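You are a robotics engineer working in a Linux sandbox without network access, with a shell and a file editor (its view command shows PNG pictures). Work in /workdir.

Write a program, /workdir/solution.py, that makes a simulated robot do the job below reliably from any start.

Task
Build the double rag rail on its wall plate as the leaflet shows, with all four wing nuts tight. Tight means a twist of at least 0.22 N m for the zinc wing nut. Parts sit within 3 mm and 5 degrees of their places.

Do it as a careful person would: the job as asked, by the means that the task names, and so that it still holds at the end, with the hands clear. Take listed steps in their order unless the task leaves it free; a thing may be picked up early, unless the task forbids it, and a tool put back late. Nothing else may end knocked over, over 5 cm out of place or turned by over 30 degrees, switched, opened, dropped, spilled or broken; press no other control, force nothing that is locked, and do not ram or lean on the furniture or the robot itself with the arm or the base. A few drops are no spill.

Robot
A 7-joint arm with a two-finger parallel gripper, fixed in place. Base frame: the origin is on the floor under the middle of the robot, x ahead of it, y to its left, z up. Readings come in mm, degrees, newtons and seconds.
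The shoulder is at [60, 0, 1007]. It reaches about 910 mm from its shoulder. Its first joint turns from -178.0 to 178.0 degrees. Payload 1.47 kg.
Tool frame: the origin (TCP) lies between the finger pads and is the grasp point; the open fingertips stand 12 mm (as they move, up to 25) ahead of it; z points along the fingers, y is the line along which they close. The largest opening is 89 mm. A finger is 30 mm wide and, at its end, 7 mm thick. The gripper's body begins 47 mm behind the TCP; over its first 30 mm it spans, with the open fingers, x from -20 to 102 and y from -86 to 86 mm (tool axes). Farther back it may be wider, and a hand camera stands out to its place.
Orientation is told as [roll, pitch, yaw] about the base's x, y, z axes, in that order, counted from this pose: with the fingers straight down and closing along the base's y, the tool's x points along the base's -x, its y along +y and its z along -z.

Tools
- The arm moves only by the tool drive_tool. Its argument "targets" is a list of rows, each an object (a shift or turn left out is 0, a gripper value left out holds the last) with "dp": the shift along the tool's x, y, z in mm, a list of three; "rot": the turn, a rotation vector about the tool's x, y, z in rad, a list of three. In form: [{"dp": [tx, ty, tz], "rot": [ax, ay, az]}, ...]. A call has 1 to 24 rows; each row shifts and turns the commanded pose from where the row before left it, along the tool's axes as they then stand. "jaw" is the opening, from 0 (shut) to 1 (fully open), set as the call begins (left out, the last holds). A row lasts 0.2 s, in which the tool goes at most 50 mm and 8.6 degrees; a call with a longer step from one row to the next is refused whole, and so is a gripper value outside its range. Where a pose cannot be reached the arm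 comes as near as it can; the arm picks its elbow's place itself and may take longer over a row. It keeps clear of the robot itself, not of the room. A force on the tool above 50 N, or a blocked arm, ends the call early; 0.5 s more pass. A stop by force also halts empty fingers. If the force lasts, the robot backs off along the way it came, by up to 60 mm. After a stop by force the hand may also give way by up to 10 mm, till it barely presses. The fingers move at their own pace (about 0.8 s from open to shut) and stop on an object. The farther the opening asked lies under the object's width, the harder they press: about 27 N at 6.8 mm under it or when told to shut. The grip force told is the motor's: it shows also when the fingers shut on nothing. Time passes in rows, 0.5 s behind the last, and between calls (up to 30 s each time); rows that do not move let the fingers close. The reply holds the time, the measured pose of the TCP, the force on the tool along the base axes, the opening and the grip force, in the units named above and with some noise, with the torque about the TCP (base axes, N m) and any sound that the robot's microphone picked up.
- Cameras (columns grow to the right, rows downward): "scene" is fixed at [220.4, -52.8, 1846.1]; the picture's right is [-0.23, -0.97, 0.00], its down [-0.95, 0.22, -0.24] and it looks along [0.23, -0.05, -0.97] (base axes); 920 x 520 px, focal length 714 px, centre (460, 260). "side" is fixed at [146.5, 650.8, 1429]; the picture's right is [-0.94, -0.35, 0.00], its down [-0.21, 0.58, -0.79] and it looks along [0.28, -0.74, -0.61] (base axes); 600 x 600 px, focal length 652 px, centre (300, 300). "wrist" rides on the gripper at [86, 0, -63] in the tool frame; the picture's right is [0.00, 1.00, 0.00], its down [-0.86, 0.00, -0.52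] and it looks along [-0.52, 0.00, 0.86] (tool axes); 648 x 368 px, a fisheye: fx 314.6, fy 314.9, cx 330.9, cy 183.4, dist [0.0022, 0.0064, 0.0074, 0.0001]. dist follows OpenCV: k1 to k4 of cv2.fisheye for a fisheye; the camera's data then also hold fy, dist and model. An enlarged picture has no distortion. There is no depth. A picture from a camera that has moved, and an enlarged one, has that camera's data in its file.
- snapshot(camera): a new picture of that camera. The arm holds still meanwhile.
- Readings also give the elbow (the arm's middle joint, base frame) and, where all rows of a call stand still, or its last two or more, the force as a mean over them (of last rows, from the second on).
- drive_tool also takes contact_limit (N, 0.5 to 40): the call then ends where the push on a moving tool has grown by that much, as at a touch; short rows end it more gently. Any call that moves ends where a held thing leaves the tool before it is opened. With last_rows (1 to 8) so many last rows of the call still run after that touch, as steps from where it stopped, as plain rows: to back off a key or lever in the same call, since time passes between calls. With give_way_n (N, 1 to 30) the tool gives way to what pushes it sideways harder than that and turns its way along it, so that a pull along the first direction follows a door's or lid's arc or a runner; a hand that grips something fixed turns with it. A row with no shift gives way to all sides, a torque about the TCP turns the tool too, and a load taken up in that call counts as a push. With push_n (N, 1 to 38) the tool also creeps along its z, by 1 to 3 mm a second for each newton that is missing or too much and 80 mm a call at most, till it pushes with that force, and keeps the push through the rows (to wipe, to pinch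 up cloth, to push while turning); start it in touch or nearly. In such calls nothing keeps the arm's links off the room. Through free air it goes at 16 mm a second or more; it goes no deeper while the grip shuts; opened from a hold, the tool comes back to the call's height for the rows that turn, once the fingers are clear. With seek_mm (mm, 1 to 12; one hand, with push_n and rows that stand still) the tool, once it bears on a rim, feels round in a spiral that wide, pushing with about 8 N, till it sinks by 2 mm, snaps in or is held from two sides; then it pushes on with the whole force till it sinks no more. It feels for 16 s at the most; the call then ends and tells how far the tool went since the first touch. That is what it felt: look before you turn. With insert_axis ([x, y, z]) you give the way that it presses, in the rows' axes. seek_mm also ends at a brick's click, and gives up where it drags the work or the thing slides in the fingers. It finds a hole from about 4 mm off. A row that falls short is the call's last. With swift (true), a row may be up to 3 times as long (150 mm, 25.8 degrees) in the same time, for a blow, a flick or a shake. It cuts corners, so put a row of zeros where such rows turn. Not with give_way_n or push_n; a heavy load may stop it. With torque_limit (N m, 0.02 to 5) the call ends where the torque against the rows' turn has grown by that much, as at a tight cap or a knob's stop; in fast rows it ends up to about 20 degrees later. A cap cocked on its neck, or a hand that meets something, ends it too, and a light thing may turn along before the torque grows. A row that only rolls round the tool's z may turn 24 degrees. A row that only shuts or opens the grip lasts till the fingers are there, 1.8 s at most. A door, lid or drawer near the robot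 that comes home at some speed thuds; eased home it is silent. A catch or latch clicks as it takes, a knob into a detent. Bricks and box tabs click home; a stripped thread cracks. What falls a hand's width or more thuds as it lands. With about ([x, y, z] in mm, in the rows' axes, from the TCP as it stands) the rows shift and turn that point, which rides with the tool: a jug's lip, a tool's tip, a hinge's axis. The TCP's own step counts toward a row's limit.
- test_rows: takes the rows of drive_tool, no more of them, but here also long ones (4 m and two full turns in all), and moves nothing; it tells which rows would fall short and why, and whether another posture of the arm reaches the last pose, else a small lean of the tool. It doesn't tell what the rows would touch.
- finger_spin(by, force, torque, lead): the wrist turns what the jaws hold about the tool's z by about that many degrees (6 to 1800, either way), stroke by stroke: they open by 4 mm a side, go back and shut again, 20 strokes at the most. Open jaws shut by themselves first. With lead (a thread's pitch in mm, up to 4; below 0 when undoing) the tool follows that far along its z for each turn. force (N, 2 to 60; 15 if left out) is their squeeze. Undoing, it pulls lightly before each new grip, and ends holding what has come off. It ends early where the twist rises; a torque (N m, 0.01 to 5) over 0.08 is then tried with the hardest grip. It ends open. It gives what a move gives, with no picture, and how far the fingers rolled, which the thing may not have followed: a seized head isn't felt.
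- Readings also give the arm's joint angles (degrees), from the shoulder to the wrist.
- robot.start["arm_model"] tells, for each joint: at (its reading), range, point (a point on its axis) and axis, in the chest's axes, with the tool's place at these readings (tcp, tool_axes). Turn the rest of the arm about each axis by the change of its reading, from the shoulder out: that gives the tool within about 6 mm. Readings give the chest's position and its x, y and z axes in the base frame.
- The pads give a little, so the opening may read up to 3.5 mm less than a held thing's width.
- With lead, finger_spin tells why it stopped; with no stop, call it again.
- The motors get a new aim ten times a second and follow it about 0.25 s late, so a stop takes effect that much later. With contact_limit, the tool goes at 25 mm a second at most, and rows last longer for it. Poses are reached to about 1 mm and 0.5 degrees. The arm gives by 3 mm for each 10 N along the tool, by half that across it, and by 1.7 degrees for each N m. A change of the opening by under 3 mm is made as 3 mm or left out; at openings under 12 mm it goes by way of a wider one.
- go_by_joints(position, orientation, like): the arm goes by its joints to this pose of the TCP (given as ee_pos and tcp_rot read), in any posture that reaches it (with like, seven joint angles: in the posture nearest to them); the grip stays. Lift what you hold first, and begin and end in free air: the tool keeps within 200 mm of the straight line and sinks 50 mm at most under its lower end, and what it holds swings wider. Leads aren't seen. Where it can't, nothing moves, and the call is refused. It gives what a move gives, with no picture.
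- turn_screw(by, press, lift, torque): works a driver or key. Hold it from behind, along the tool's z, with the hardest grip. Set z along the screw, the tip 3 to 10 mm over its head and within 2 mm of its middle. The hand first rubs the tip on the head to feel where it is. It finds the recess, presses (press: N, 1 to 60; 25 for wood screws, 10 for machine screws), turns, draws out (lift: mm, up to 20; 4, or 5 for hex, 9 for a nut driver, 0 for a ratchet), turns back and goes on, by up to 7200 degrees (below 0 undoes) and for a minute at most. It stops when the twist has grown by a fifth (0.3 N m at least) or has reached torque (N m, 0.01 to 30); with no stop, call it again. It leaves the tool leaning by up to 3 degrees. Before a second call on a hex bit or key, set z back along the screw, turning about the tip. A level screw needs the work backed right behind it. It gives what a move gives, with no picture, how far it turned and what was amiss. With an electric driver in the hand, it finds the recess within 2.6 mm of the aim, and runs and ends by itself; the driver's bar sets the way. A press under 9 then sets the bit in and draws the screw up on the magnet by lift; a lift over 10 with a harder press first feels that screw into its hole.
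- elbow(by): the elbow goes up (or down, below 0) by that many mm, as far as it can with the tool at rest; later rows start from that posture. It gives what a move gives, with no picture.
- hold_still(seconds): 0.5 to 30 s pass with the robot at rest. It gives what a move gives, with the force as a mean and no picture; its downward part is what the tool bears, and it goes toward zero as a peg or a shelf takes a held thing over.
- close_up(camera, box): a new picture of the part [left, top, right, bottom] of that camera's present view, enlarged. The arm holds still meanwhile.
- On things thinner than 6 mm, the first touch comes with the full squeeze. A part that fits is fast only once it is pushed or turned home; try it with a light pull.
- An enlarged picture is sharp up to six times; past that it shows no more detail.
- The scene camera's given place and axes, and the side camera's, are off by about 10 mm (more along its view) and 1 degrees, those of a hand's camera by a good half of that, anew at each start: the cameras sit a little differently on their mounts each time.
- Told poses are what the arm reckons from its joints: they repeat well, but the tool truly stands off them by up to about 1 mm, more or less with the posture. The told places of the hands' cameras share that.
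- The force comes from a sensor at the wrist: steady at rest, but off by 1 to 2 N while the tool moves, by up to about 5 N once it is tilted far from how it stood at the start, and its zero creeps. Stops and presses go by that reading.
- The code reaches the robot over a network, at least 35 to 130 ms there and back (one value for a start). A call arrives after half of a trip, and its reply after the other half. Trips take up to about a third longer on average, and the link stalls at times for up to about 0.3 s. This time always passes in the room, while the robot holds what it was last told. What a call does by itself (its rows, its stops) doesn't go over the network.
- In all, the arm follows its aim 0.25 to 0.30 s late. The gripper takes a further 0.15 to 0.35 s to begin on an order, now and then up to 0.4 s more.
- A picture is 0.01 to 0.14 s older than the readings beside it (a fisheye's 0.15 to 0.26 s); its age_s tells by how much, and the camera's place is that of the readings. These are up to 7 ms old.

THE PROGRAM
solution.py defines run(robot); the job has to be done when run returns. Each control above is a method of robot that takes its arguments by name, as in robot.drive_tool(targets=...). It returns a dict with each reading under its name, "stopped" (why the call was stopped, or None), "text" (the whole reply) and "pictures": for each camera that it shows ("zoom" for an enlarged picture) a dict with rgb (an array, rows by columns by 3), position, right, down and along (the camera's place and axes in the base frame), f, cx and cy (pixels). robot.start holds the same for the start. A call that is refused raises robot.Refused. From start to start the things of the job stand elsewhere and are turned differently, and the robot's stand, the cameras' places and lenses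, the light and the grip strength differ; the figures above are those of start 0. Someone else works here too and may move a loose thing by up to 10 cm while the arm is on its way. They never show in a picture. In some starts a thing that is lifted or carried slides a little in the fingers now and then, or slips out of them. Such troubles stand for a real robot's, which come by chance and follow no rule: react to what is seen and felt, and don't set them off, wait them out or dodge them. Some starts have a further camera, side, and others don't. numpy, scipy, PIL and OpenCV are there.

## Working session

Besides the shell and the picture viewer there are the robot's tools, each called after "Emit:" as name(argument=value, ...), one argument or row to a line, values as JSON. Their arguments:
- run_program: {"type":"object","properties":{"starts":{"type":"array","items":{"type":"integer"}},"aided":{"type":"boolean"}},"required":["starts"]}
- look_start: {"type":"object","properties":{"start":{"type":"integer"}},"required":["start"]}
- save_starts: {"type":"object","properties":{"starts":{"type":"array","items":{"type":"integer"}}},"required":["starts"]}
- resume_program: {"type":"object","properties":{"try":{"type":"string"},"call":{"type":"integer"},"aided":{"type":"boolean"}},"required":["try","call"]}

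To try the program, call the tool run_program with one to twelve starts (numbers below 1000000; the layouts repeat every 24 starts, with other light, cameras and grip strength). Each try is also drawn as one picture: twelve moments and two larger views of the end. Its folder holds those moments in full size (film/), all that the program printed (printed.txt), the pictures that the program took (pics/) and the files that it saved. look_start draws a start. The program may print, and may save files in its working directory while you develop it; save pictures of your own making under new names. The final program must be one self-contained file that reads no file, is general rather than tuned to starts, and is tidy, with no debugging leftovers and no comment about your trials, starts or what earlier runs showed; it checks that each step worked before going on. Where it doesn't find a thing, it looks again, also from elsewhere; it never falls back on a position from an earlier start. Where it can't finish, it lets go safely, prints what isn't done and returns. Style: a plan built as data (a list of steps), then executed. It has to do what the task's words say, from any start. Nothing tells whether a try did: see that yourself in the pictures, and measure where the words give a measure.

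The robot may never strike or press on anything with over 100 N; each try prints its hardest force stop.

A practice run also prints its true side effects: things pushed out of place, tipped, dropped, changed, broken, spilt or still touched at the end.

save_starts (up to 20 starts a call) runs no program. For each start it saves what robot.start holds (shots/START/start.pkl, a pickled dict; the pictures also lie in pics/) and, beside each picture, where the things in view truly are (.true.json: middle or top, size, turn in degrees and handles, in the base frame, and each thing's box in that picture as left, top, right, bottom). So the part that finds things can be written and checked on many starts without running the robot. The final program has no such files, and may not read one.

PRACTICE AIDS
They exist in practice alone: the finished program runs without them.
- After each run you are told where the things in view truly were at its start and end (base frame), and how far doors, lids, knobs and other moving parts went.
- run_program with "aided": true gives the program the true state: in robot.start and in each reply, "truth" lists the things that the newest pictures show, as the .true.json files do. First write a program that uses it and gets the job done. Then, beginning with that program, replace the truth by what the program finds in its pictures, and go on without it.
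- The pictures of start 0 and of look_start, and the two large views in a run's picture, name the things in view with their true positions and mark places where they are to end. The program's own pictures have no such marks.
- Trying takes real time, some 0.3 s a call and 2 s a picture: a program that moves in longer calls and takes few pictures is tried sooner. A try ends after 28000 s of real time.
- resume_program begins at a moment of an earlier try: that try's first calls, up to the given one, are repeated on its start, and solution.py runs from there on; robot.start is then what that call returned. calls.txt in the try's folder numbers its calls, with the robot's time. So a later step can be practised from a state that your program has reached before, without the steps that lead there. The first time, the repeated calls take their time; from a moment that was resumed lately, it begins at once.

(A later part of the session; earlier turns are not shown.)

Emit:
run_program(
  starts=[272,273,274,275,276,277,278,279,280,281,282,283],
)

```text
start 272: the program ran to its end; ended at 2070 s after 1282 calls; force stops 0; side effects: none; picture: runs/051_start272/film.png
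truly, at the start (base frame, mm): wall plate middle [510.0, -70.0, 791.0], turned -90.0 degrees; spacer block middle [539.0, 158.0, 759.0], turned 90.0 degrees; lower saddle middle [515.0, 202.0, 756.0], turned -90.0 degrees; upper clamp middle [613.0, 251.0, 747.0], turned -5.0 degrees; steel strap middle [378.0, 265.0, 760.0], turned -90.0 degrees; rail bar middle [398.0, -70.0, 760.0], turned -90.0 degrees; spacer block middle [515.0, -462.0, 756.0], turned -111.0 degrees; lower saddle middle [317.0, -334.0, 756.0], turned 87.0 degrees; upper clamp middle [337.0, -262.0, 756.0], turned 89.0 degrees; steel strap middle [378.0, -405.0, 760.0], turned -90.0 degrees; rail bar middle [340.0, -70.0, 760.0], turned -90.0 degrees; zinc wing nut middle [392.0, 324.0, 748.0], turned -168.0 degrees; zinc wing nut middle [285.0, 133.0, 748.0], turned 111.0 degrees; zinc wing nut middle [607.0, -12.0, 748.0], turned 111.0 degrees; zinc wing nut middle [524.0, -364.0, 757.0], turned -155.0 degrees; rail board middle [450.0, -70.0, 749.0], turned -90.0 degrees
truly, at the end (base frame, mm): wall plate middle [508.0, -70.0, 791.0], turned -90.0 degrees; spacer block middle [508.0, -180.0, 780.0], turned 90.0 degrees; lower saddle middle [510.0, 40.0, 797.0], turned -90.0 degrees; upper clamp middle [507.0, -180.0, 812.0], turned -91.0 degrees; steel strap middle [510.0, 41.0, 822.0], turned -91.0 degrees; rail bar middle [529.0, -70.0, 805.0], turned -91.0 degrees; spacer block middle [510.0, 40.0, 780.0], turned -90.0 degrees; lower saddle middle [507.0, -180.0, 797.0], turned 89.0 degrees; upper clamp middle [510.0, 41.0, 812.0], turned 89.0 degrees; steel strap middle [507.0, -181.0, 822.0], turned -90.0 degrees; rail bar middle [489.0, -71.0, 805.0], turned -91.0 degrees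; zinc wing nut middle [464.0, -179.0, 834.0], turned -13.0 degrees; zinc wing nut middle [550.0, -180.0, 834.0], turned -11.0 degrees; zinc wing nut middle [466.0, 41.0, 834.0], turned 10.0 degrees; zinc wing nut middle [552.0, 40.0, 834.0], turned -168.0 degrees; rag rail leaflet middle [745.0, -66.0, 873.0], turned -90.0 degrees
The rag rail is built, and all four wing nuts are tight.

start 273: the program ran to its end; ended at 1822 s after 1208 calls; force stops 0; side effects: none; picture: runs/051_start273/film.png
truly, at the start (base frame, mm): wall plate middle [410.0, 382.0, 791.0], turned -45.0 degrees; spacer block middle [265.0, 534.0, 759.0], turned -45.0 degrees; lower saddle middle [117.0, 404.0, 756.0], turned 145.0 degrees; upper clamp middle [147.0, 661.0, 755.0], turned -156.0 degrees; steel strap middle [80.0, 525.0, 760.0], turned -45.0 degrees; rail bar middle [331.0, 303.0, 760.0], turned -45.0 degrees; spacer block middle [713.0, 158.0, 759.0], turned 38.0 degrees; lower saddle middle [492.0, 182.0, 756.0], turned 134.0 degrees; upper clamp middle [606.0, 193.0, 756.0], turned -45.0 degrees; steel strap middle [554.0, 52.0, 760.0], turned -45.0 degrees; rail bar middle [290.0, 262.0, 760.0], turned -45.0 degrees; zinc wing nut middle [14.0, 545.0, 748.0], turned 129.0 degrees; zinc wing nut middle [78.0, 592.0, 748.0], turned 25.0 degrees; zinc wing nut middle [634.0, 68.0, 748.0], turned -162.0 degrees; zinc wing nut middle [537.0, 124.0, 757.0], turned -172.0 degrees; rail board middle [368.0, 339.0, 749.0], turned -45.0 degrees
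truly, at the end (base frame, mm): wall plate middle [409.0, 380.0, 791.0], turned -46.0 degrees; spacer block middle [487.0, 302.0, 780.0], turned -46.0 degrees; lower saddle middle [486.0, 301.0, 797.0], turned 134.0 degrees; upper clamp middle [486.0, 301.0, 812.0], turned 134.0 degrees; steel strap middle [332.0, 459.0, 822.0], turned -45.0 degrees; rail bar middle [395.0, 366.0, 805.0], turned -46.0 degrees; spacer block middle [333.0, 459.0, 780.0], turned 135.0 degrees; lower saddle middle [332.0, 459.0, 797.0], turned 135.0 degrees; upper clamp middle [332.0, 459.0, 812.0], turned -45.0 degrees; steel strap middle [485.0, 301.0, 822.0], turned -46.0 degrees; rail bar middle [424.0, 394.0, 805.0], turned -46.0 degrees; zinc wing nut middle [455.0, 271.0, 834.0], turned -137.0 degrees; zinc wing nut middle [363.0, 488.0, 834.0], turned 65.0 degrees; zinc wing nut middle [517.0, 331.0, 834.0], turned -135.0 degrees; zinc wing nut middle [301.0, 428.0, 834.0], turned -110.0 degrees; rail board middle [367.0, 340.0, 749.0], turned -45.0 degrees
The rag rail is built, and all four wing nuts are tight.

start 274: the program ran to its end; ended at 1679 s after 1180 calls; force stops 0; side effects: none; picture: runs/051_start274/film.png
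truly, at the start (base frame, mm): wall plate middle [465.0, 396.0, 791.0], turned 138.0 degrees; spacer block middle [167.0, 630.0, 759.0], turned -141.0 degrees; lower saddle middle [287.0, 683.0, 756.0], turned 13.0 degrees; upper clamp middle [146.0, 487.0, 756.0], turned -35.0 degrees; steel strap middle [113.0, 555.0, 760.0], turned -45.0 degrees; rail bar middle [269.0, 250.0, 751.0], turned 134.0 degrees; spacer block middle [740.0, 142.0, 753.0], turned 166.0 degrees; lower saddle middle [593.0, 264.0, 756.0], turned -45.0 degrees; upper clamp middle [606.0, 214.0, 756.0], turned 136.0 degrees; steel strap middle [584.0, 79.0, 760.0], turned -45.0 degrees; rail bar middle [321.0, 290.0, 760.0], turned -45.0 degrees; zinc wing nut middle [357.0, 343.0, 757.0], turned -17.0 degrees; zinc wing nut middle [50.0, 566.0, 748.0], turned -147.0 degrees; zinc wing nut middle [404.0, 304.0, 757.0], turned -7.0 degrees; zinc wing nut middle [500.0, 51.0, 750.0], turned 132.0 degrees; rail board middle [399.0, 367.0, 749.0], turned -45.0 degrees
truly, at the end (base frame, mm): wall plate middle [465.0, 395.0, 791.0], turned 138.0 degrees; spacer block middle [383.0, 470.0, 780.0], turned 138.0 degrees; lower saddle middle [546.0, 321.0, 797.0], turned -43.0 degrees; upper clamp middle [546.0, 320.0, 812.0], turned -43.0 degrees; steel strap middle [546.0, 320.0, 822.0], turned -42.0 degrees; rail bar middle [451.0, 380.0, 805.0], turned -43.0 degrees; spacer block middle [546.0, 322.0, 780.0], turned -42.0 degrees; lower saddle middle [383.0, 470.0, 797.0], turned -42.0 degrees; upper clamp middle [384.0, 469.0, 812.0], turned 138.0 degrees; steel strap middle [384.0, 468.0, 822.0], turned -42.0 degrees; rail bar middle [478.0, 410.0, 805.0], turned 137.0 degrees; zinc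 wing nut middle [412.0, 501.0, 834.0], turned -121.0 degrees; zinc wing nut middle [575.0, 352.0, 834.0], turned 41.0 degrees; zinc wing nut middle [354.0, 437.0, 834.0], turned 66.0 degrees; zinc wing nut middle [517.0, 289.0, 834.0], turned 40.0 degrees; rail board middle [400.0, 367.0, 749.0], turned -45.0 degrees
The rag rail is built, and all four wing nuts are tight.

start 275: the program ran to its end; ended at 2114 s after 1404 calls; force stops 0; side effects: none; picture: runs/051_start275/film.png
truly, at the start (base frame, mm): wall plate middle [556.0, 303.0, 791.0], turned -45.0 degrees; spacer block middle [425.0, 441.0, 759.0], turned -50.0 degrees; lower saddle middle [419.0, 529.0, 756.0], turned -36.0 degrees; upper clamp middle [352.0, 639.0, 753.0], turned 104.0 degrees; steel strap middle [227.0, 450.0, 760.0], turned -45.0 degrees; rail bar middle [441.0, 260.0, 760.0], turned 136.0 degrees; spacer block middle [739.0, 75.0, 759.0], turned -45.0 degrees; lower saddle middle [584.0, 54.0, 756.0], turned -14.0 degrees; upper clamp middle [695.0, 142.0, 756.0], turned -17.0 degrees; steel strap middle [697.0, -28.0, 760.0], turned -45.0 degrees; rail bar middle [435.0, 184.0, 760.0], turned -45.0 degrees; zinc wing nut middle [149.0, 401.0, 748.0], turned -72.0 degrees; zinc wing nut middle [256.0, 324.0, 756.0], turned 81.0 degrees; zinc wing nut middle [834.0, 163.0, 748.0], turned 118.0 degrees; zinc wing nut middle [490.0, 63.0, 748.0], turned 45.0 degrees; rail board middle [513.0, 261.0, 749.0], turned -45.0 degrees
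truly, at the end (base frame, mm): wall plate middle [556.0, 302.0, 791.0], turned -46.0 degrees; spacer block middle [633.0, 224.0, 780.0], turned -46.0 degrees; lower saddle middle [632.0, 224.0, 797.0], turned -46.0 degrees; upper clamp middle [633.0, 223.0, 812.0], turned -45.0 degrees; steel strap middle [634.0, 224.0, 822.0], turned 134.0 degrees; rail bar middle [571.0, 316.0, 805.0], turned 134.0 degrees; spacer block middle [480.0, 382.0, 780.0], turned -46.0 degrees; lower saddle middle [479.0, 382.0, 797.0], turned -46.0 degrees; upper clamp middle [480.0, 381.0, 812.0], turned -46.0 degrees; steel strap middle [480.0, 382.0, 822.0], turned -46.0 degrees; rail bar middle [541.0, 290.0, 805.0], turned -46.0 degrees; zinc wing nut middle [510.0, 411.0, 834.0], turned 55.0 degrees; zinc wing nut middle [448.0, 351.0, 834.0], turned 51.0 degrees; zinc wing nut middle [602.0, 194.0, 834.0], turned -153.0 degrees; zinc wing nut middle [663.0, 254.0, 834.0], turned -165.0 degrees; rail board middle [513.0, 262.0, 749.0], turned -46.0 degrees
Could not put on the left upper clamp: the fingers missed the upper clamp.
Could not put on the right upper clamp: the upper clamp slipped out of the fingers.
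Could not put on the right steel strap: the steel strap slipped out of the fingers.
The rag rail is built, and all four wing nuts are tight.

start 276: the program ran to its end; ended at 2076 s after 1386 calls; force stops 0; side effects: none; picture: runs/051_start276/film.png
truly, at the start (base frame, mm): wall plate middle [545.0, 230.0, 791.0], turned -45.0 degrees; spacer block middle [401.0, 383.0, 759.0], turned -45.0 degrees; lower saddle middle [280.0, 296.0, 756.0], turned 39.0 degrees; upper clamp middle [360.0, 509.0, 756.0], turned -26.0 degrees; steel strap middle [215.0, 375.0, 760.0], turned -45.0 degrees; rail bar middle [466.0, 151.0, 760.0], turned -45.0 degrees; spacer block middle [824.0, -7.0, 759.0], turned 47.0 degrees; lower saddle middle [721.0, 118.0, 756.0], turned -25.0 degrees; upper clamp middle [740.0, 41.0, 756.0], turned -45.0 degrees; steel strap middle [687.0, -101.0, 760.0], turned -45.0 degrees; rail bar middle [424.0, 110.0, 760.0], turned -45.0 degrees; zinc wing nut middle [206.0, 446.0, 748.0], turned 60.0 degrees; zinc wing nut middle [270.0, 508.0, 748.0], turned -169.0 degrees; zinc wing nut middle [663.0, -11.0, 757.0], turned -75.0 degrees; zinc wing nut middle [581.0, -115.0, 748.0], turned 6.0 degrees; rail board middle [503.0, 188.0, 749.0], turned -45.0 degrees
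truly, at the end (base frame, mm): wall plate middle [543.0, 229.0, 791.0], turned -45.0 degrees; spacer block middle [621.0, 152.0, 780.0], turned -45.0 degrees; lower saddle middle [621.0, 150.0, 797.0], turned -46.0 degrees; upper clamp middle [466.0, 308.0, 812.0], turned -47.0 degrees; steel strap middle [619.0, 151.0, 822.0], turned -46.0 degrees; rail bar middle [558.0, 243.0, 805.0], turned -46.0 degrees; spacer block middle [467.0, 308.0, 780.0], turned 134.0 degrees; lower saddle middle [467.0, 307.0, 797.0], turned -45.0 degrees; upper clamp middle [619.0, 151.0, 812.0], turned -46.0 degrees; steel strap middle [466.0, 308.0, 822.0], turned -46.0 degrees; rail bar middle [529.0, 215.0, 805.0], turned -46.0 degrees; zinc wing nut middle [589.0, 121.0, 834.0], turned 22.0 degrees; zinc wing nut middle [496.0, 338.0, 834.0], turned -142.0 degrees; zinc wing nut middle [435.0, 278.0, 834.0], turned -132.0 degrees; zinc wing nut middle [651.0, 181.0, 834.0], turned -152.0 degrees; rail board middle [503.0, 188.0, 749.0], turned -45.0 degrees
Could not put on the right spacer block: the spacer block slipped out of the fingers.
Could not put on the left upper clamp: the upper clamp slipped out of the fingers.
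Could not screw on the far left wing nut: the arm did not get through: stopped in row 22: the held thing left the tool; the commanded pose is now the measured one.
The rag rail is built, and all four wing nuts are tight.

start 277: the program ran to its end; ended at 2271 s after 1374 calls; force stops 0; side effects: none; picture: runs/051_start277/film.png
truly, at the start (base frame, mm): wall plate middle [510.0, -70.0, 791.0], turned -90.0 degrees; spacer block middle [515.0, 140.0, 759.0], turned -90.0 degrees; lower saddle middle [437.0, 214.0, 756.0], turned 78.0 degrees; upper clamp middle [301.0, 171.0, 756.0], turned 131.0 degrees; steel strap middle [378.0, 265.0, 760.0], turned -90.0 degrees; rail bar middle [291.0, -45.0, 756.0], turned 84.0 degrees; spacer block middle [549.0, -450.0, 758.0], turned 75.0 degrees; lower saddle middle [515.0, -280.0, 756.0], turned -90.0 degrees; upper clamp middle [515.0, -342.0, 756.0], turned -90.0 degrees; steel strap middle [378.0, -405.0, 760.0], turned -90.0 degrees; rail bar middle [340.0, -70.0, 760.0], turned -90.0 degrees; zinc wing nut middle [602.0, 171.0, 748.0], turned -103.0 degrees; zinc wing nut middle [411.0, 16.0, 757.0], turned 58.0 degrees; zinc wing nut middle [335.0, -363.0, 757.0], turned -167.0 degrees; zinc wing nut middle [357.0, -460.0, 748.0], turned 169.0 degrees; rail board middle [450.0, -70.0, 749.0], turned -90.0 degrees
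truly, at the end (base frame, mm): wall plate middle [507.0, -70.0, 791.0], turned -90.0 degrees; spacer block middle [508.0, 40.0, 780.0], turned -90.0 degrees; lower saddle middle [506.0, -181.0, 797.0], turned 90.0 degrees; upper clamp middle [506.0, -181.0, 812.0], turned 90.0 degrees; steel strap middle [508.0, 40.0, 822.0], turned -90.0 degrees; rail bar middle [487.0, -70.0, 805.0], turned 89.0 degrees; spacer block middle [505.0, -181.0, 780.0], turned 90.0 degrees; lower saddle middle [508.0, 39.0, 797.0], turned -90.0 degrees; upper clamp middle [508.0, 40.0, 812.0], turned -90.0 degrees; steel strap middle [506.0, -181.0, 822.0], turned -91.0 degrees; rail bar middle [527.0, -70.0, 805.0], turned -91.0 degrees; zinc wing nut middle [549.0, -180.0, 834.0], turned -21.0 degrees; zinc wing nut middle [550.0, 40.0, 834.0], turned 9.0 degrees; zinc wing nut middle [464.0, 40.0, 834.0], turned -175.0 degrees; zinc wing nut middle [463.0, -180.0, 834.0], turned -17.0 degrees; rail board middle [450.0, -70.0, 749.0], turned -90.0 degrees
The rag rail is built, and all four wing nuts are tight.

start 278: the program ran to its end; ended at 1964 s after 1277 calls; force stops 0; side effects: none; picture: runs/051_start278/film.png
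truly, at the start (base frame, mm): wall plate middle [445.0, 344.0, 791.0], turned -47.0 degrees; spacer block middle [244.0, 647.0, 759.0], turned -37.0 degrees; lower saddle middle [313.0, 621.0, 755.0], turned -26.0 degrees; upper clamp middle [151.0, 605.0, 753.0], turned -137.0 degrees; steel strap middle [119.0, 497.0, 760.0], turned -47.0 degrees; rail bar middle [364.0, 267.0, 760.0], turned -47.0 degrees; spacer block middle [692.0, 40.0, 757.0], turned -139.0 degrees; lower saddle middle [600.0, 174.0, 756.0], turned 131.0 degrees; upper clamp middle [636.0, 150.0, 756.0], turned -47.0 degrees; steel strap middle [580.0, 10.0, 760.0], turned -47.0 degrees; rail bar middle [322.0, 227.0, 760.0], turned -47.0 degrees; zinc wing nut middle [151.0, 404.0, 757.0], turned 75.0 degrees; zinc wing nut middle [115.0, 375.0, 748.0], turned -38.0 degrees; zinc wing nut middle [447.0, 103.0, 757.0], turned 120.0 degrees; zinc wing nut middle [433.0, 63.0, 757.0], turned 151.0 degrees; rail board middle [402.0, 303.0, 749.0], turned -47.0 degrees
truly, at the end (base frame, mm): wall plate middle [446.0, 342.0, 791.0], turned -47.0 degrees; spacer block middle [370.0, 422.0, 780.0], turned -47.0 degrees; lower saddle middle [521.0, 262.0, 797.0], turned -46.0 degrees; upper clamp middle [521.0, 262.0, 812.0], turned 134.0 degrees; steel strap middle [522.0, 263.0, 822.0], turned -47.0 degrees; rail bar middle [459.0, 356.0, 805.0], turned -46.0 degrees; spacer block middle [522.0, 262.0, 780.0], turned -46.0 degrees; lower saddle middle [370.0, 421.0, 797.0], turned 134.0 degrees; upper clamp middle [370.0, 421.0, 812.0], turned -46.0 degrees; steel strap middle [370.0, 421.0, 822.0], turned -46.0 degrees; rail bar middle [431.0, 328.0, 805.0], turned -46.0 degrees; zinc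 wing nut middle [401.0, 451.0, 834.0], turned -124.0 degrees; zinc wing nut middle [553.0, 292.0, 834.0], turned 41.0 degrees; zinc wing nut middle [490.0, 233.0, 834.0], turned -140.0 degrees; zinc wing nut middle [339.0, 392.0, 834.0], turned -111.0 degrees; rag rail leaflet middle [630.0, 510.0, 873.0], turned -50.0 degrees
Could not put on the left spacer block: the spacer block is not where it was.
Could not screw on the far right wing nut: the arm did not get through: stopped in row 9: the held thing left the tool; the commanded pose is now the measured one.
The rag rail is built, and all four wing nuts are tight.

start 279: the program ran to its end; ended at 1949 s after 1296 calls; force stops 0; side effects: none; picture: runs/051_start279/film.png
truly, at the start (base frame, mm): wall plate middle [552.0, 240.0, 791.0], turned -45.0 degrees; spacer block middle [404.0, 373.0, 759.0], turned -56.0 degrees; lower saddle middle [400.0, 472.0, 756.0], turned -25.0 degrees; upper clamp middle [351.0, 554.0, 756.0], turned -52.0 degrees; steel strap middle [221.0, 384.0, 760.0], turned -45.0 degrees; rail bar middle [472.0, 161.0, 760.0], turned -45.0 degrees; spacer block middle [853.0, -16.0, 756.0], turned -22.0 degrees; lower saddle middle [636.0, -30.0, 756.0], turned -138.0 degrees; upper clamp middle [749.0, 22.0, 756.0], turned -180.0 degrees; steel strap middle [695.0, -90.0, 760.0], turned -45.0 degrees; rail bar middle [431.0, 120.0, 760.0], turned -45.0 degrees; zinc wing nut middle [258.0, 488.0, 748.0], turned 32.0 degrees; zinc wing nut middle [224.0, 308.0, 757.0], turned 52.0 degrees; zinc wing nut middle [457.0, 29.0, 748.0], turned -28.0 degrees; zinc wing nut middle [588.0, -111.0, 748.0], turned -121.0 degrees
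truly, at the end (base frame, mm): wall plate middle [551.0, 240.0, 791.0], turned -45.0 degrees; spacer block middle [473.0, 318.0, 780.0], turned -45.0 degrees; lower saddle middle [474.0, 318.0, 797.0], turned -45.0 degrees; upper clamp middle [474.0, 318.0, 812.0], turned -46.0 degrees; steel strap middle [629.0, 162.0, 822.0], turned -46.0 degrees; rail bar middle [566.0, 254.0, 805.0], turned -45.0 degrees; spacer block middle [628.0, 162.0, 780.0], turned -45.0 degrees; lower saddle middle [629.0, 161.0, 797.0], turned -45.0 degrees; upper clamp middle [628.0, 162.0, 812.0], turned 134.0 degrees; steel strap middle [475.0, 318.0, 822.0], turned -46.0 degrees; rail bar middle [537.0, 226.0, 805.0], turned -45.0 degrees; zinc wing nut middle [658.0, 192.0, 834.0], turned 24.0 degrees; zinc wing nut middle [443.0, 288.0, 834.0], turned 43.0 degrees; zinc wing nut middle [504.0, 349.0, 834.0], turned -126.0 degrees; zinc wing nut middle [597.0, 132.0, 834.0], turned -155.0 degrees; rail board middle [509.0, 198.0, 749.0], turned -45.0 degrees
The rag rail is built, and all four wing nuts are tight.

start 280: the program ran to its end; ended at 1770 s after 1202 calls; force stops 0; side effects: none; picture: runs/051_start280/film.png
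truly, at the start (base frame, mm): wall plate middle [411.0, 363.0, 791.0], turned -46.0 degrees; spacer block middle [268.0, 517.0, 759.0], turned -46.0 degrees; lower saddle middle [283.0, 605.0, 756.0], turned -48.0 degrees; upper clamp middle [195.0, 681.0, 756.0], turned 104.0 degrees; steel strap middle [83.0, 511.0, 760.0], turned -46.0 degrees; rail bar middle [321.0, 293.0, 760.0], turned -47.0 degrees; spacer block middle [666.0, 159.0, 759.0], turned -49.0 degrees; lower saddle middle [562.0, 216.0, 756.0], turned -46.0 degrees; upper clamp middle [605.0, 172.0, 756.0], turned -46.0 degrees; steel strap middle [551.0, 31.0, 760.0], turned -46.0 degrees; rail bar middle [290.0, 244.0, 760.0], turned -46.0 degrees; zinc wing nut middle [-11.0, 487.0, 748.0], turned -37.0 degrees; zinc wing nut middle [100.0, 472.0, 757.0], turned -148.0 degrees; zinc wing nut middle [472.0, 114.0, 757.0], turned 29.0 degrees; zinc wing nut middle [459.0, 51.0, 757.0], turned -70.0 degrees; rail board middle [369.0, 321.0, 749.0], turned -46.0 degrees
truly, at the end (base frame, mm): wall plate middle [411.0, 363.0, 791.0], turned -46.0 degrees; spacer block middle [489.0, 284.0, 780.0], turned -46.0 degrees; lower saddle middle [488.0, 284.0, 797.0], turned -46.0 degrees; upper clamp middle [334.0, 442.0, 812.0], turned 134.0 degrees; steel strap middle [335.0, 443.0, 822.0], turned -46.0 degrees; rail bar middle [426.0, 377.0, 805.0], turned -46.0 degrees; spacer block middle [336.0, 442.0, 780.0], turned -46.0 degrees; lower saddle middle [335.0, 443.0, 797.0], turned -46.0 degrees; upper clamp middle [488.0, 283.0, 812.0], turned -46.0 degrees; steel strap middle [489.0, 283.0, 822.0], turned -46.0 degrees; rail bar middle [398.0, 349.0, 805.0], turned -46.0 degrees; zinc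 wing nut middle [519.0, 314.0, 834.0], turned 41.0 degrees; zinc wing nut middle [457.0, 254.0, 834.0], turned 39.0 degrees; zinc wing nut middle [366.0, 472.0, 834.0], turned -116.0 degrees; zinc wing nut middle [304.0, 412.0, 834.0], turned -115.0 degrees; rail board middle [369.0, 321.0, 749.0], turned -46.0 degrees
Could not put on the right spacer block: the spacer block is not where it was.
The rag rail is built, and all four wing nuts are tight.

start 281: the program ran to its end; ended at 1805 s after 1226 calls; force stops 0; side effects: none; picture: runs/051_start281/film.png
truly, at the start (base frame, mm): wall plate middle [534.0, -150.0, 791.0], turned 93.0 degrees; spacer block middle [515.0, 61.0, 759.0], turned -91.0 degrees; lower saddle middle [516.0, 123.0, 756.0], turned -91.0 degrees; upper clamp middle [599.0, 219.0, 756.0], turned 37.0 degrees; steel strap middle [380.0, 188.0, 760.0], turned -91.0 degrees; rail bar middle [395.0, -147.0, 760.0], turned -91.0 degrees; spacer block middle [568.0, -528.0, 759.0], turned -11.0 degrees; lower saddle middle [510.0, -359.0, 756.0], turned -91.0 degrees; upper clamp middle [352.0, -413.0, 756.0], turned -104.0 degrees; steel strap middle [371.0, -482.0, 760.0], turned -91.0 degrees; rail bar middle [347.0, -211.0, 760.0], turned 84.0 degrees; zinc wing nut middle [364.0, 103.0, 757.0], turned 124.0 degrees; zinc wing nut middle [290.0, -47.0, 748.0], turned -88.0 degrees; zinc wing nut middle [399.0, -543.0, 748.0], turned 109.0 degrees; zinc wing nut middle [409.0, -330.0, 757.0], turned -121.0 degrees; rail board middle [447.0, -148.0, 749.0], turned -91.0 degrees
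truly, at the end (base frame, mm): wall plate middle [532.0, -151.0, 791.0], turned 93.0 degrees; spacer block middle [538.0, -260.0, 780.0], turned -87.0 degrees; lower saddle middle [538.0, -261.0, 797.0], turned -87.0 degrees; upper clamp middle [527.0, -41.0, 812.0], turned 93.0 degrees; steel strap middle [538.0, -261.0, 822.0], turned -87.0 degrees; rail bar middle [513.0, -152.0, 805.0], turned -87.0 degrees; spacer block middle [527.0, -41.0, 780.0], turned 93.0 degrees; lower saddle middle [527.0, -41.0, 797.0], turned -87.0 degrees; upper clamp middle [539.0, -261.0, 812.0], turned -87.0 degrees; steel strap middle [527.0, -41.0, 822.0], turned -87.0 degrees; rail bar middle [553.0, -150.0, 805.0], turned -87.0 degrees; zinc wing nut middle [484.0, -43.0, 834.0], turned 2.0 degrees; zinc wing nut middle [495.0, -263.0, 834.0], turned 149.0 degrees; zinc wing nut middle [581.0, -258.0, 834.0], turned 153.0 degrees; zinc wing nut middle [570.0, -39.0, 834.0], turned -9.0 degrees; rag rail leaflet middle [774.0, -135.0, 873.0], turned -87.0 degrees
Could not lay in the far rail bar: the rail bar slipped out of the fingers.
The rag rail is built, and all four wing nuts are tight.

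start 282: the program ran to its end; ended at 1683 s after 1157 calls; force stops 0; side effects: none; picture: runs/051_start282/film.png
truly, at the start (base frame, mm): wall plate middle [456.0, -194.0, 791.0], turned -93.0 degrees; spacer block middle [480.0, 56.0, 759.0], turned -91.0 degrees; lower saddle middle [482.0, 118.0, 756.0], turned -91.0 degrees; upper clamp middle [472.0, 192.0, 756.0], turned 52.0 degrees; steel strap middle [347.0, 184.0, 760.0], turned -91.0 degrees; rail bar middle [358.0, -151.0, 760.0], turned -91.0 degrees; spacer block middle [502.0, -533.0, 759.0], turned -60.0 degrees; lower saddle middle [460.0, -383.0, 756.0], turned -88.0 degrees; upper clamp middle [469.0, -426.0, 756.0], turned -91.0 degrees; steel strap middle [330.0, -486.0, 760.0], turned -91.0 degrees; rail bar middle [297.0, -119.0, 760.0], turned -93.0 degrees; zinc wing nut middle [259.0, 104.0, 748.0], turned 84.0 degrees; zinc wing nut middle [479.0, 0.0, 757.0], turned -3.0 degrees; zinc wing nut middle [240.0, -331.0, 748.0], turned 96.0 degrees; zinc wing nut middle [249.0, -422.0, 750.0], turned 61.0 degrees; rail board middle [410.0, -153.0, 749.0], turned -91.0 degrees
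truly, at the end (base frame, mm): wall plate middle [455.0, -195.0, 791.0], turned -93.0 degrees; spacer block middle [449.0, -306.0, 780.0], turned -93.0 degrees; lower saddle middle [448.0, -305.0, 797.0], turned -93.0 degrees; upper clamp middle [448.0, -306.0, 812.0], turned 87.0 degrees; steel strap middle [449.0, -306.0, 822.0], turned -93.0 degrees; rail bar middle [434.0, -194.0, 805.0], turned -93.0 degrees; spacer block middle [461.0, -87.0, 780.0], turned -93.0 degrees; lower saddle middle [461.0, -86.0, 797.0], turned -93.0 degrees; upper clamp middle [461.0, -86.0, 812.0], turned -93.0 degrees; steel strap middle [461.0, -86.0, 822.0], turned -93.0 degrees; rail bar middle [475.0, -197.0, 805.0], turned -93.0 degrees; zinc wing nut middle [491.0, -308.0, 834.0], turned -25.0 degrees; zinc wing nut middle [504.0, -88.0, 834.0], turned -22.0 degrees; zinc wing nut middle [405.0, -303.0, 834.0], turned 147.0 degrees; zinc wing nut middle [418.0, -83.0, 834.0], turned 94.0 degrees; rail board middle [410.0, -153.0, 749.0], turned -91.0 degrees
The rag rail is built, and all four wing nuts are tight.

start 283: the program ran to its end; ended at 1965 s after 1279 calls; force stops 1, the hardest at 147 N; side effects: none; picture: runs/051_start283/film.png
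truly, at the start (base frame, mm): wall plate middle [516.0, 276.0, 791.0], turned -45.0 degrees; spacer block middle [384.0, 524.0, 759.0], turned 106.0 degrees; lower saddle middle [279.0, 582.0, 755.0], turned 49.0 degrees; upper clamp middle [262.0, 375.0, 756.0], turned 81.0 degrees; steel strap middle [186.0, 419.0, 760.0], turned -45.0 degrees; rail bar middle [437.0, 197.0, 760.0], turned -45.0 degrees; spacer block middle [846.0, 49.0, 757.0], turned 37.0 degrees; lower saddle middle [701.0, 161.0, 756.0], turned 142.0 degrees; upper clamp middle [712.0, 87.0, 756.0], turned -45.0 degrees; steel strap middle [660.0, -54.0, 760.0], turned -45.0 degrees; rail bar middle [396.0, 156.0, 760.0], turned -45.0 degrees; zinc wing nut middle [374.0, 112.0, 748.0], turned -104.0 degrees; zinc wing nut middle [185.0, 334.0, 757.0], turned -19.0 degrees; zinc wing nut middle [644.0, 16.0, 757.0], turned -35.0 degrees; zinc wing nut middle [733.0, 52.0, 757.0], turned 24.0 degrees; rail board middle [474.0, 233.0, 749.0], turned -45.0 degrees
truly, at the end (base frame, mm): wall plate middle [514.0, 274.0, 791.0], turned -45.0 degrees; spacer block middle [592.0, 196.0, 780.0], turned 134.0 degrees; lower saddle middle [592.0, 195.0, 797.0], turned -46.0 degrees; upper clamp middle [592.0, 195.0, 812.0], turned 135.0 degrees; steel strap middle [437.0, 353.0, 822.0], turned -45.0 degrees; rail bar middle [529.0, 288.0, 805.0], turned -45.0 degrees; spacer block middle [437.0, 353.0, 780.0], turned 135.0 degrees; lower saddle middle [437.0, 353.0, 797.0], turned 135.0 degrees; upper clamp middle [437.0, 353.0, 812.0], turned -45.0 degrees; steel strap middle [592.0, 196.0, 822.0], turned -46.0 degrees; rail bar middle [500.0, 259.0, 805.0], turned -45.0 degrees; zinc wing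 nut middle [622.0, 226.0, 834.0], turned 27.0 degrees; zinc wing nut middle [561.0, 165.0, 834.0], turned -156.0 degrees; zinc wing nut middle [467.0, 382.0, 834.0], turned -131.0 degrees; zinc wing nut middle [406.0, 322.0, 834.0], turned -126.0 degrees; rail board middle [474.0, 233.0, 749.0], turned -45.0 degrees
Could not screw on the near left wing nut: the wing nut is not where it was.
The rag rail is built, and all four wing nuts are tight.
```

```bash
cd /workdir; d=runs/051_start283; cat $d/printed.txt; awk 'NF>4' $d/calls.txt | head; grep -v -E "drive_tool$|hold_still$|close_up$|test_rows$" $d/calls.txt | head -20; ls $d $d/film; cat src/77_handle.py
```

```text
Could not screw on the near left wing nut: the wing nut is not where it was.
The rag rail is built, and all four wing nuts are tight.
111 147.1 s elbow
runs/051_start283:
calls.txt
film
film.png
pics
printed.txt
solution.py

runs/051_start283/film:
00_0s.png
01_48s.png
02_100s.png
03_191s.png
04_301s.png
05_463s.png
06_671s.png
07_829s.png
08_1020s.png
09_1323s.png
10_1640s.png
11_1965s.png
# ---------------------------------------------------------------------------
# Taking parts up and setting them down
# ---------------------------------------------------------------------------

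def bar_grip(middle, along):
    """A bar's pose between the pads, with its x axis pointing away from the camera."""
    along = unit(along * [1, 0, 1]) * -np.sign(along[0])
    return frame(middle * [1, 0, 1], along[2] * along - Z, along)


class Handler(Finder):
    def lower(self, goal, slow=6.0, limit=7.0):
        """Moves straight to a pose, the last slow mm gently; returns how far short of it something is in the way."""
        way = unit(goal[:3, 3] - self.arm.aim[:3, 3])
        limit += 5 * norm(goal[:2, 2])      # the force reads less truly when the tool is tilted
        short = math.inf
        while True:
            poses = straight(self.arm.aim, goal, 1.0)
            if len(poses) > slow + 2:
                near = shift(-way * slow) @ goal
                poses = straight(self.arm.aim, near, 3.5) + straight(near, goal, 1.0)
            if self.arm.drive(poses, contact_limit=limit):
                return 0.0
            before, short = short, max(float(np.dot(goal[:3, 3] - self.arm.pose[:3, 3], way)), 0.0)
            if short < 0.8 or short > before - 0.6 or "leant" in self.arm.reply["text"]:
                return short

    def comes_free(self, limit):
        """Pulls lightly upward; tells whether what the fingers grip comes along."""
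        return self.lower(shift(Z * 12) @ self.arm.pose, limit=limit) < 4

    def back_off(self, distance):
        self.arm.line(self.arm.aim @ shift(-Z * distance), 10.0)

    def take_one_of(self, parts, most=AWKWARD):
        """Takes up the first of the parts that the hand can get at; tells whether there is one."""
        scene = self.scene if most < math.inf else self.scene.closely()
        for part in parts:
            for grasp in grasps(scene, self.arm, part, self.tried, most)[:25]:
                if self.can_reach(grasp.tool @ shift(-Z * HOVER), grasp.tool):
                    self.tried.append(grasp.hold)
                    self.take(part, grasp)
                    self.sight_held()
                    self.tried.pop()
                    return True
        return False

    def take(self, part, grasp):
        arm = self.arm
        self.scene.parts.remove(part)
        grip = inv(grasp.tool) @ part.pose
        LOG("grasp", f"open {grasp.opening:.0f} width {grasp.width:.0f} bite {grasp.bite} polar {arm.polar(grasp.tool).round()}", 0, grip)
        arm.drive(straight(arm.aim, self.aloft(arm.aim), 30.0), jaw=grasp.opening / FULL_OPENING)
        self.travel(grasp.tool @ shift(-Z * HOVER))
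        if part.kind is BAR:
            arm.line(shift(Z * 40) @ arm.aim)
            end = max((-CAP_X, CAP_X), key=lambda x: np.dot(x * part.pose[:3, 0], -grasp.tool[:3, 0]))
            view, slack = self.look_at(apply(part.pose, X * end), 25), (1, 1, 1, 0.3, 0.3, 0.3)
        else:
            view, slack = self.look_at(part.outline, 8), (2, 2, 0.15, 1.5, 1.5, 2)
        T, score = fit(part.kind.shape, part.pose, [view], FINE[1:], slack)
        LOG("hover", part.kind.name, score, T, [view], part.kind.shape, part.pose)
        if score < FAIR_FIT:
            raise Setback(f"the {part.kind.name} is not where it was")
        if part.kind is NUT and not part.upright and norm(T[:3, 3] - part.place) > 1.3 + 0.3 * len(self.tried):
            raise Setback("the wing nut has rolled")
        if part.kind is not BAR:
            part.pose = T
        tool = shift(T[:3, 3] - apply(grasp.tool, grip[:3, 3])) @ grasp.tool
        arm.reckon()
        arm.trim(tool @ shift(-Z * HOVER))
        deeper = 2.0 if grasp.bite < 6 else 0.0     # a shallow grasp feels for what the part lies on
        if self.lower(tool @ shift(Z * deeper), limit=3.5) > deeper + 1.5:
            self.back_off(HOVER)
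            raise Setback(f"the fingers met something beside the {part.kind.name}")
        arm.jaws(0)
        LOG("shut", f"width {arm.opening} force {arm.reply['grip_force']} {arm.reply['contact_force']}", 0, inv(arm.pose) @ part.pose)
        true_grip = arm.opening > 0.55 * grasp.width - 3.5
        if arm.opening > grasp.width + 4 or not (true_grip or part.kind is NUT and arm.opening > 2.5):
            arm.jaws(grasp.opening)
            self.back_off(HOVER)
            raise Setback(f"the fingers missed the {part.kind.name}")
        self.held, self.grip = part, inv(arm.pose) @ part.pose
        if part.kind is BAR:
            self.grip = bar_grip(self.grip[:3, 3], self.grip[:3, 0])
            part.pose = arm.pose @ self.grip
        if not self.comes_free(7.0):
            raise Setback(f"the {part.kind.name} does not come up")
        self.rise()
        if not true_grip:
            raise Setback(f"the {part.kind.name} turned in the fingers")

    def check_grip(self):
        if self.arm.opening < 2.5:
            raise Setback(f"the {self.held.kind.name} slipped out of the fingers")

    def sight_held(self):
        """Measures how the part sits in the hand; tells whether it was seen."""
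        kind = self.held.kind
        self.arm.rest()
        self.check_grip()
        if kind is BAR:
            self.sight_held_bar()
            return True
        expected = self.arm.pose @ self.grip
        view = self.eye.look(apply(expected, corners(kind.size)), 6)
        rolls = [expected @ turn(axis * angle) for axis in (X, Y, Z) for angle in (-21, -14, -7, 7, 14, 21)]
        slack = (8, 8, 8, 10, 10, 10)
        T, score = fit(kind.shape, expected, [view], FINE[1:], slack)
        other, better = best(fits(kind.shape, [expected] + rolls, [view], 8, 19, slack=slack))
        if better > score + 0.03:
            T, score = other, better
        LOG("held", kind.name, score, inv(view.tool) @ T, [view], kind.shape, self.grip, T)
        if score > FAIR_FIT:
            self.grip = inv(view.tool) @ T
        return score > FAIR_FIT

    def sight_held_bar(self):
        """Looks between the fingers at the bar's farther cap; if plainly seen, it tells how far the bar has slid."""
        pivot = self.grip[:3, 3] - self.grip[:3, 0] * self.grip[0, 3] / self.grip[0, 0]
        centred = self.arm.pose @ pose(self.grip[:3, :3], pivot)
        view = self.eye.look(apply(centred, [X * 35, X * 250]), 20)
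        slack = (8, 8, 8, 1.5, 1.5, 1.5)
        _, unmoved = best(fits(CAP, [view.tool @ self.grip], [view], 3, slack=slack))
        T, score = best(fits(CAP, [centred @ shift(X * x) for x in range(-95, 96, 10)], [view], 10, 8, slack=slack))
        cap = apply(inv(view.tool) @ T, X * CAP_X)
        LOG("cap", f"unmoved {unmoved:.2f} vis {view.shows(apply(T, CAP.points)).mean():.2f}", score, shift(cap - apply(self.grip, X * CAP_X)), [view], CAP, None, T)
        plain = score > max(0.68, unmoved + 0.15) and view.shows(apply(T, CAP.points)).mean() > 0.6
        if plain and abs(cap[1]) < 2 and norm(cap - apply(self.grip, X * CAP_X)) > 5:
            self.grip = bar_grip(cap - unit(cap - pivot) * CAP_X, cap - pivot)

    def let_go(self, spare=5.0, built=False):
        """Opens the fingers and draws them back; the part is noted where it is."""
        part, self.held = self.held, None
        part.pose, part.built = self.arm.pose @ self.grip, built
        self.scene.parts.append(part)
        self.arm.jaws(self.arm.opening + 2 + 2 * spare)
        self.back_off(30)
        return part

    def is_free(self, spot, kind):
        """Whether a level pose is a place on the board with room for a part and for the hand round it."""
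        half = np.array([25, 25, 0] if kind is NUT else [kind.size[0] / 2, 20, 0])
        if np.any(np.abs(apply(inv(self.scene.board) @ spot, corners(2 * half))[:, :2]) > BOARD_SIZE[:2] / 2 - 8):
            return False
        space = box_points(Z * 7 - half - [8, 14, 0], Z * 7 + half + [8, 14, 0], 8)
        if kind is NUT:
            space = np.vstack([space] + [spokes(Z, 60) * radius + Z * 55 for radius in (65, 90)])
        return self.scene.distance(apply(spot, space), self.scene.parts).min() > 6.9

    def berths(self):
        """Poses of the tool that set the held part down on a free place of the board, the best and nearest first."""
        arm, kind = self.arm, self.held.kind
        foot = shift([*arm.shoulder[:2], self.scene.board[2, 3]])

        @functools.lru_cache(maxsize=None)
        def free_spots(reach, yaw):
            spots = (foot @ turn(Z * angle) @ shift(X * reach) for angle in range(-120, 121, 3))
            return [(norm((spot - arm.pose)[:2, 3]) / 400, spot) for spot in spots
                    if self.is_free(spot @ turn(Z * yaw), kind)]

        options = []
        for cost, tool in ways_down(kind, self.grip, arm.opening):
            for reach, yaw in itertools.product(range(300, 626, 25), range(0, 360, 15)):
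                turned = turn(Z * yaw) @ tool
                strain = arm.strain(foot @ shift(X * reach) @ turned)
                if strain < 0.8:
                    options += [(cost + 2 * strain + abs(reach - 450) / 400 + far, spot @ turned)
                                for far, spot in free_spots(reach, 0 if kind is NUT else yaw % 180)]
        return cheapest(options)

    def bar_berths(self):
        """Poses of the tool that lay the held bar into one of its rests; on the bare board it would roll."""
        arm, options = self.arm, []
        space = box_points([-148, -8, 2], [148, 8, 2], 8)
        for x, y, yaw in itertools.product(range(-120, 121, 30), BAR_RESTS_Y, (0, 180)):
            rest = self.scene.board @ shift([x, y, BAR.size[2] / 2]) @ turn(Z * yaw)
            tool = rest @ inv(self.grip)
            if self.scene.distance(apply(rest, space), self.scene.parts).min() > 7.5:
                options.append((arm.strain(tool) + abs(x) / 60 + abs(arm.polar(tool)[5]) / 300, tool))
        return cheapest(options)

    def set_down(self):
        """Sets the held part down on a free place of the board, or else where it was taken from, and returns it."""
        def roomy(T):
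            way = [T, T @ shift(-Z * 30), shift(Z * 30) @ T, shift(Z * 70) @ T]
            return self.scene.room(way, self.arm.opening + 10) >= -0.1

        free = self.bar_berths() if self.held.kind is BAR else self.berths()
        back = [shift(Z * height) @ self.held.pose @ inv(self.grip) for height in range(0, 21, 4)]
        for T in itertools.chain(itertools.islice(filter(roomy, free), 40), filter(roomy, back)):
            above = shift(Z * 28) @ T
            if self.can_reach(above, T):
                LOG("berth", str(self.arm.polar(T).round()), 0, T @ self.grip)
                self.travel(above)
                self.arm.trim(above)
                self.lower(shift(-Z * 3) @ T, limit=3.0)
                LOG("short", "", self.arm.pose[2, 3] - T[2, 3], self.arm.pose @ self.grip)
                return self.let_go(3.0)
        raise Setback(f"there is no place to set the {self.held.kind.name} down")

    def shove(self, part, most):
        """Pushes a part to where it can be taken at no more than that cost; tells whether there is a way."""
        scene = self.scene if most < math.inf else self.scene.closely()
        rest = replace(scene, parts=scene.others(part))
        for way in ways_out(scene, part):
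            tools = list(itertools.islice(pushers(scene, self.arm, part, way), 3))
            there = Part(part.kind, shift(way) @ part.pose)
            if not tools or most < math.inf and not grasps(rest, self.arm, there, [], most, 1):
                continue
            for tool in tools:
                if self.can_reach(tool @ shift(-Z * HOVER), tool, shift(way) @ tool):
                    LOG("shove", str(way), 0, tool)
                    self.rise()
                    self.arm.jaws(0)
                    self.travel(tool @ shift(-Z * HOVER))
                    self.arm.trim(self.arm.aim)
                    if self.lower(tool, limit=4.0) < 2:
                        short = self.lower(shift(way) @ tool, limit=5.0)
                        part.pose = shift(way - unit(way) * (3 + short)) @ part.pose
                    self.back_off(HOVER)
                    return True
        return False

    def make_room(self, part):
        """Brings a part, or else a loose neighbour, to a freer place by the surest means; tells whether it could."""
        skin = apply(part.pose, part.kind.skin)
        gaps = [(box_distance(skin, other.pose, other.kind.size).min(), other)
                for other in self.scene.others(part) if not other.built]
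        for most in (AWKWARD, math.inf):
            if self.take_one_of([part] + cheapest(pair for pair in gaps if pair[0] < 30), most):
                self.find_again(self.set_down())
                return True
            if self.shove(part, most):
                self.find_again(part)
                return True
        return False

    def free_hand(self):
        """Sets down what the fingers hold, lets go of what they grip, and lifts them clear."""
        arm = self.arm
        arm.rest()
        if self.held and arm.opening >= 2.5 and self.comes_free(5.0):
            self.rise()
            self.sight_held()
            self.scene.parts.remove(self.set_down())
        if self.held:
            self.scene.lost.append(Part(self.held.kind, arm.pose @ self.grip))
            self.held = None
        if arm.opening >= 2.5 and arm.reply["grip_force"] > 5:
            arm.jaws(arm.opening + 10)
        self.rise(20)

    def recover(self):
        """Frees the hand and looks at the table anew."""
        self.free_hand()
        if self.scene.board is not None:
            self.arm.jaws(FULL_OPENING)
            views = self.tiles(self.scene.board)
            self.find_plate_again(views)
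            self.take_stock(views)

    def stand_clear(self):
        """Leaves the hand empty, open and well above the table."""
        arm = self.arm
        try:
            self.free_hand()
        except (Setback, arm.robot.Refused):
            if self.held:
                self.lower(shift(Z * (TABLE_Z - arm.aim[2, 3])) @ arm.aim, limit=4.0)
                self.let_go()
        self.rise(50)
        arm.jaws(FULL_OPENING)
```

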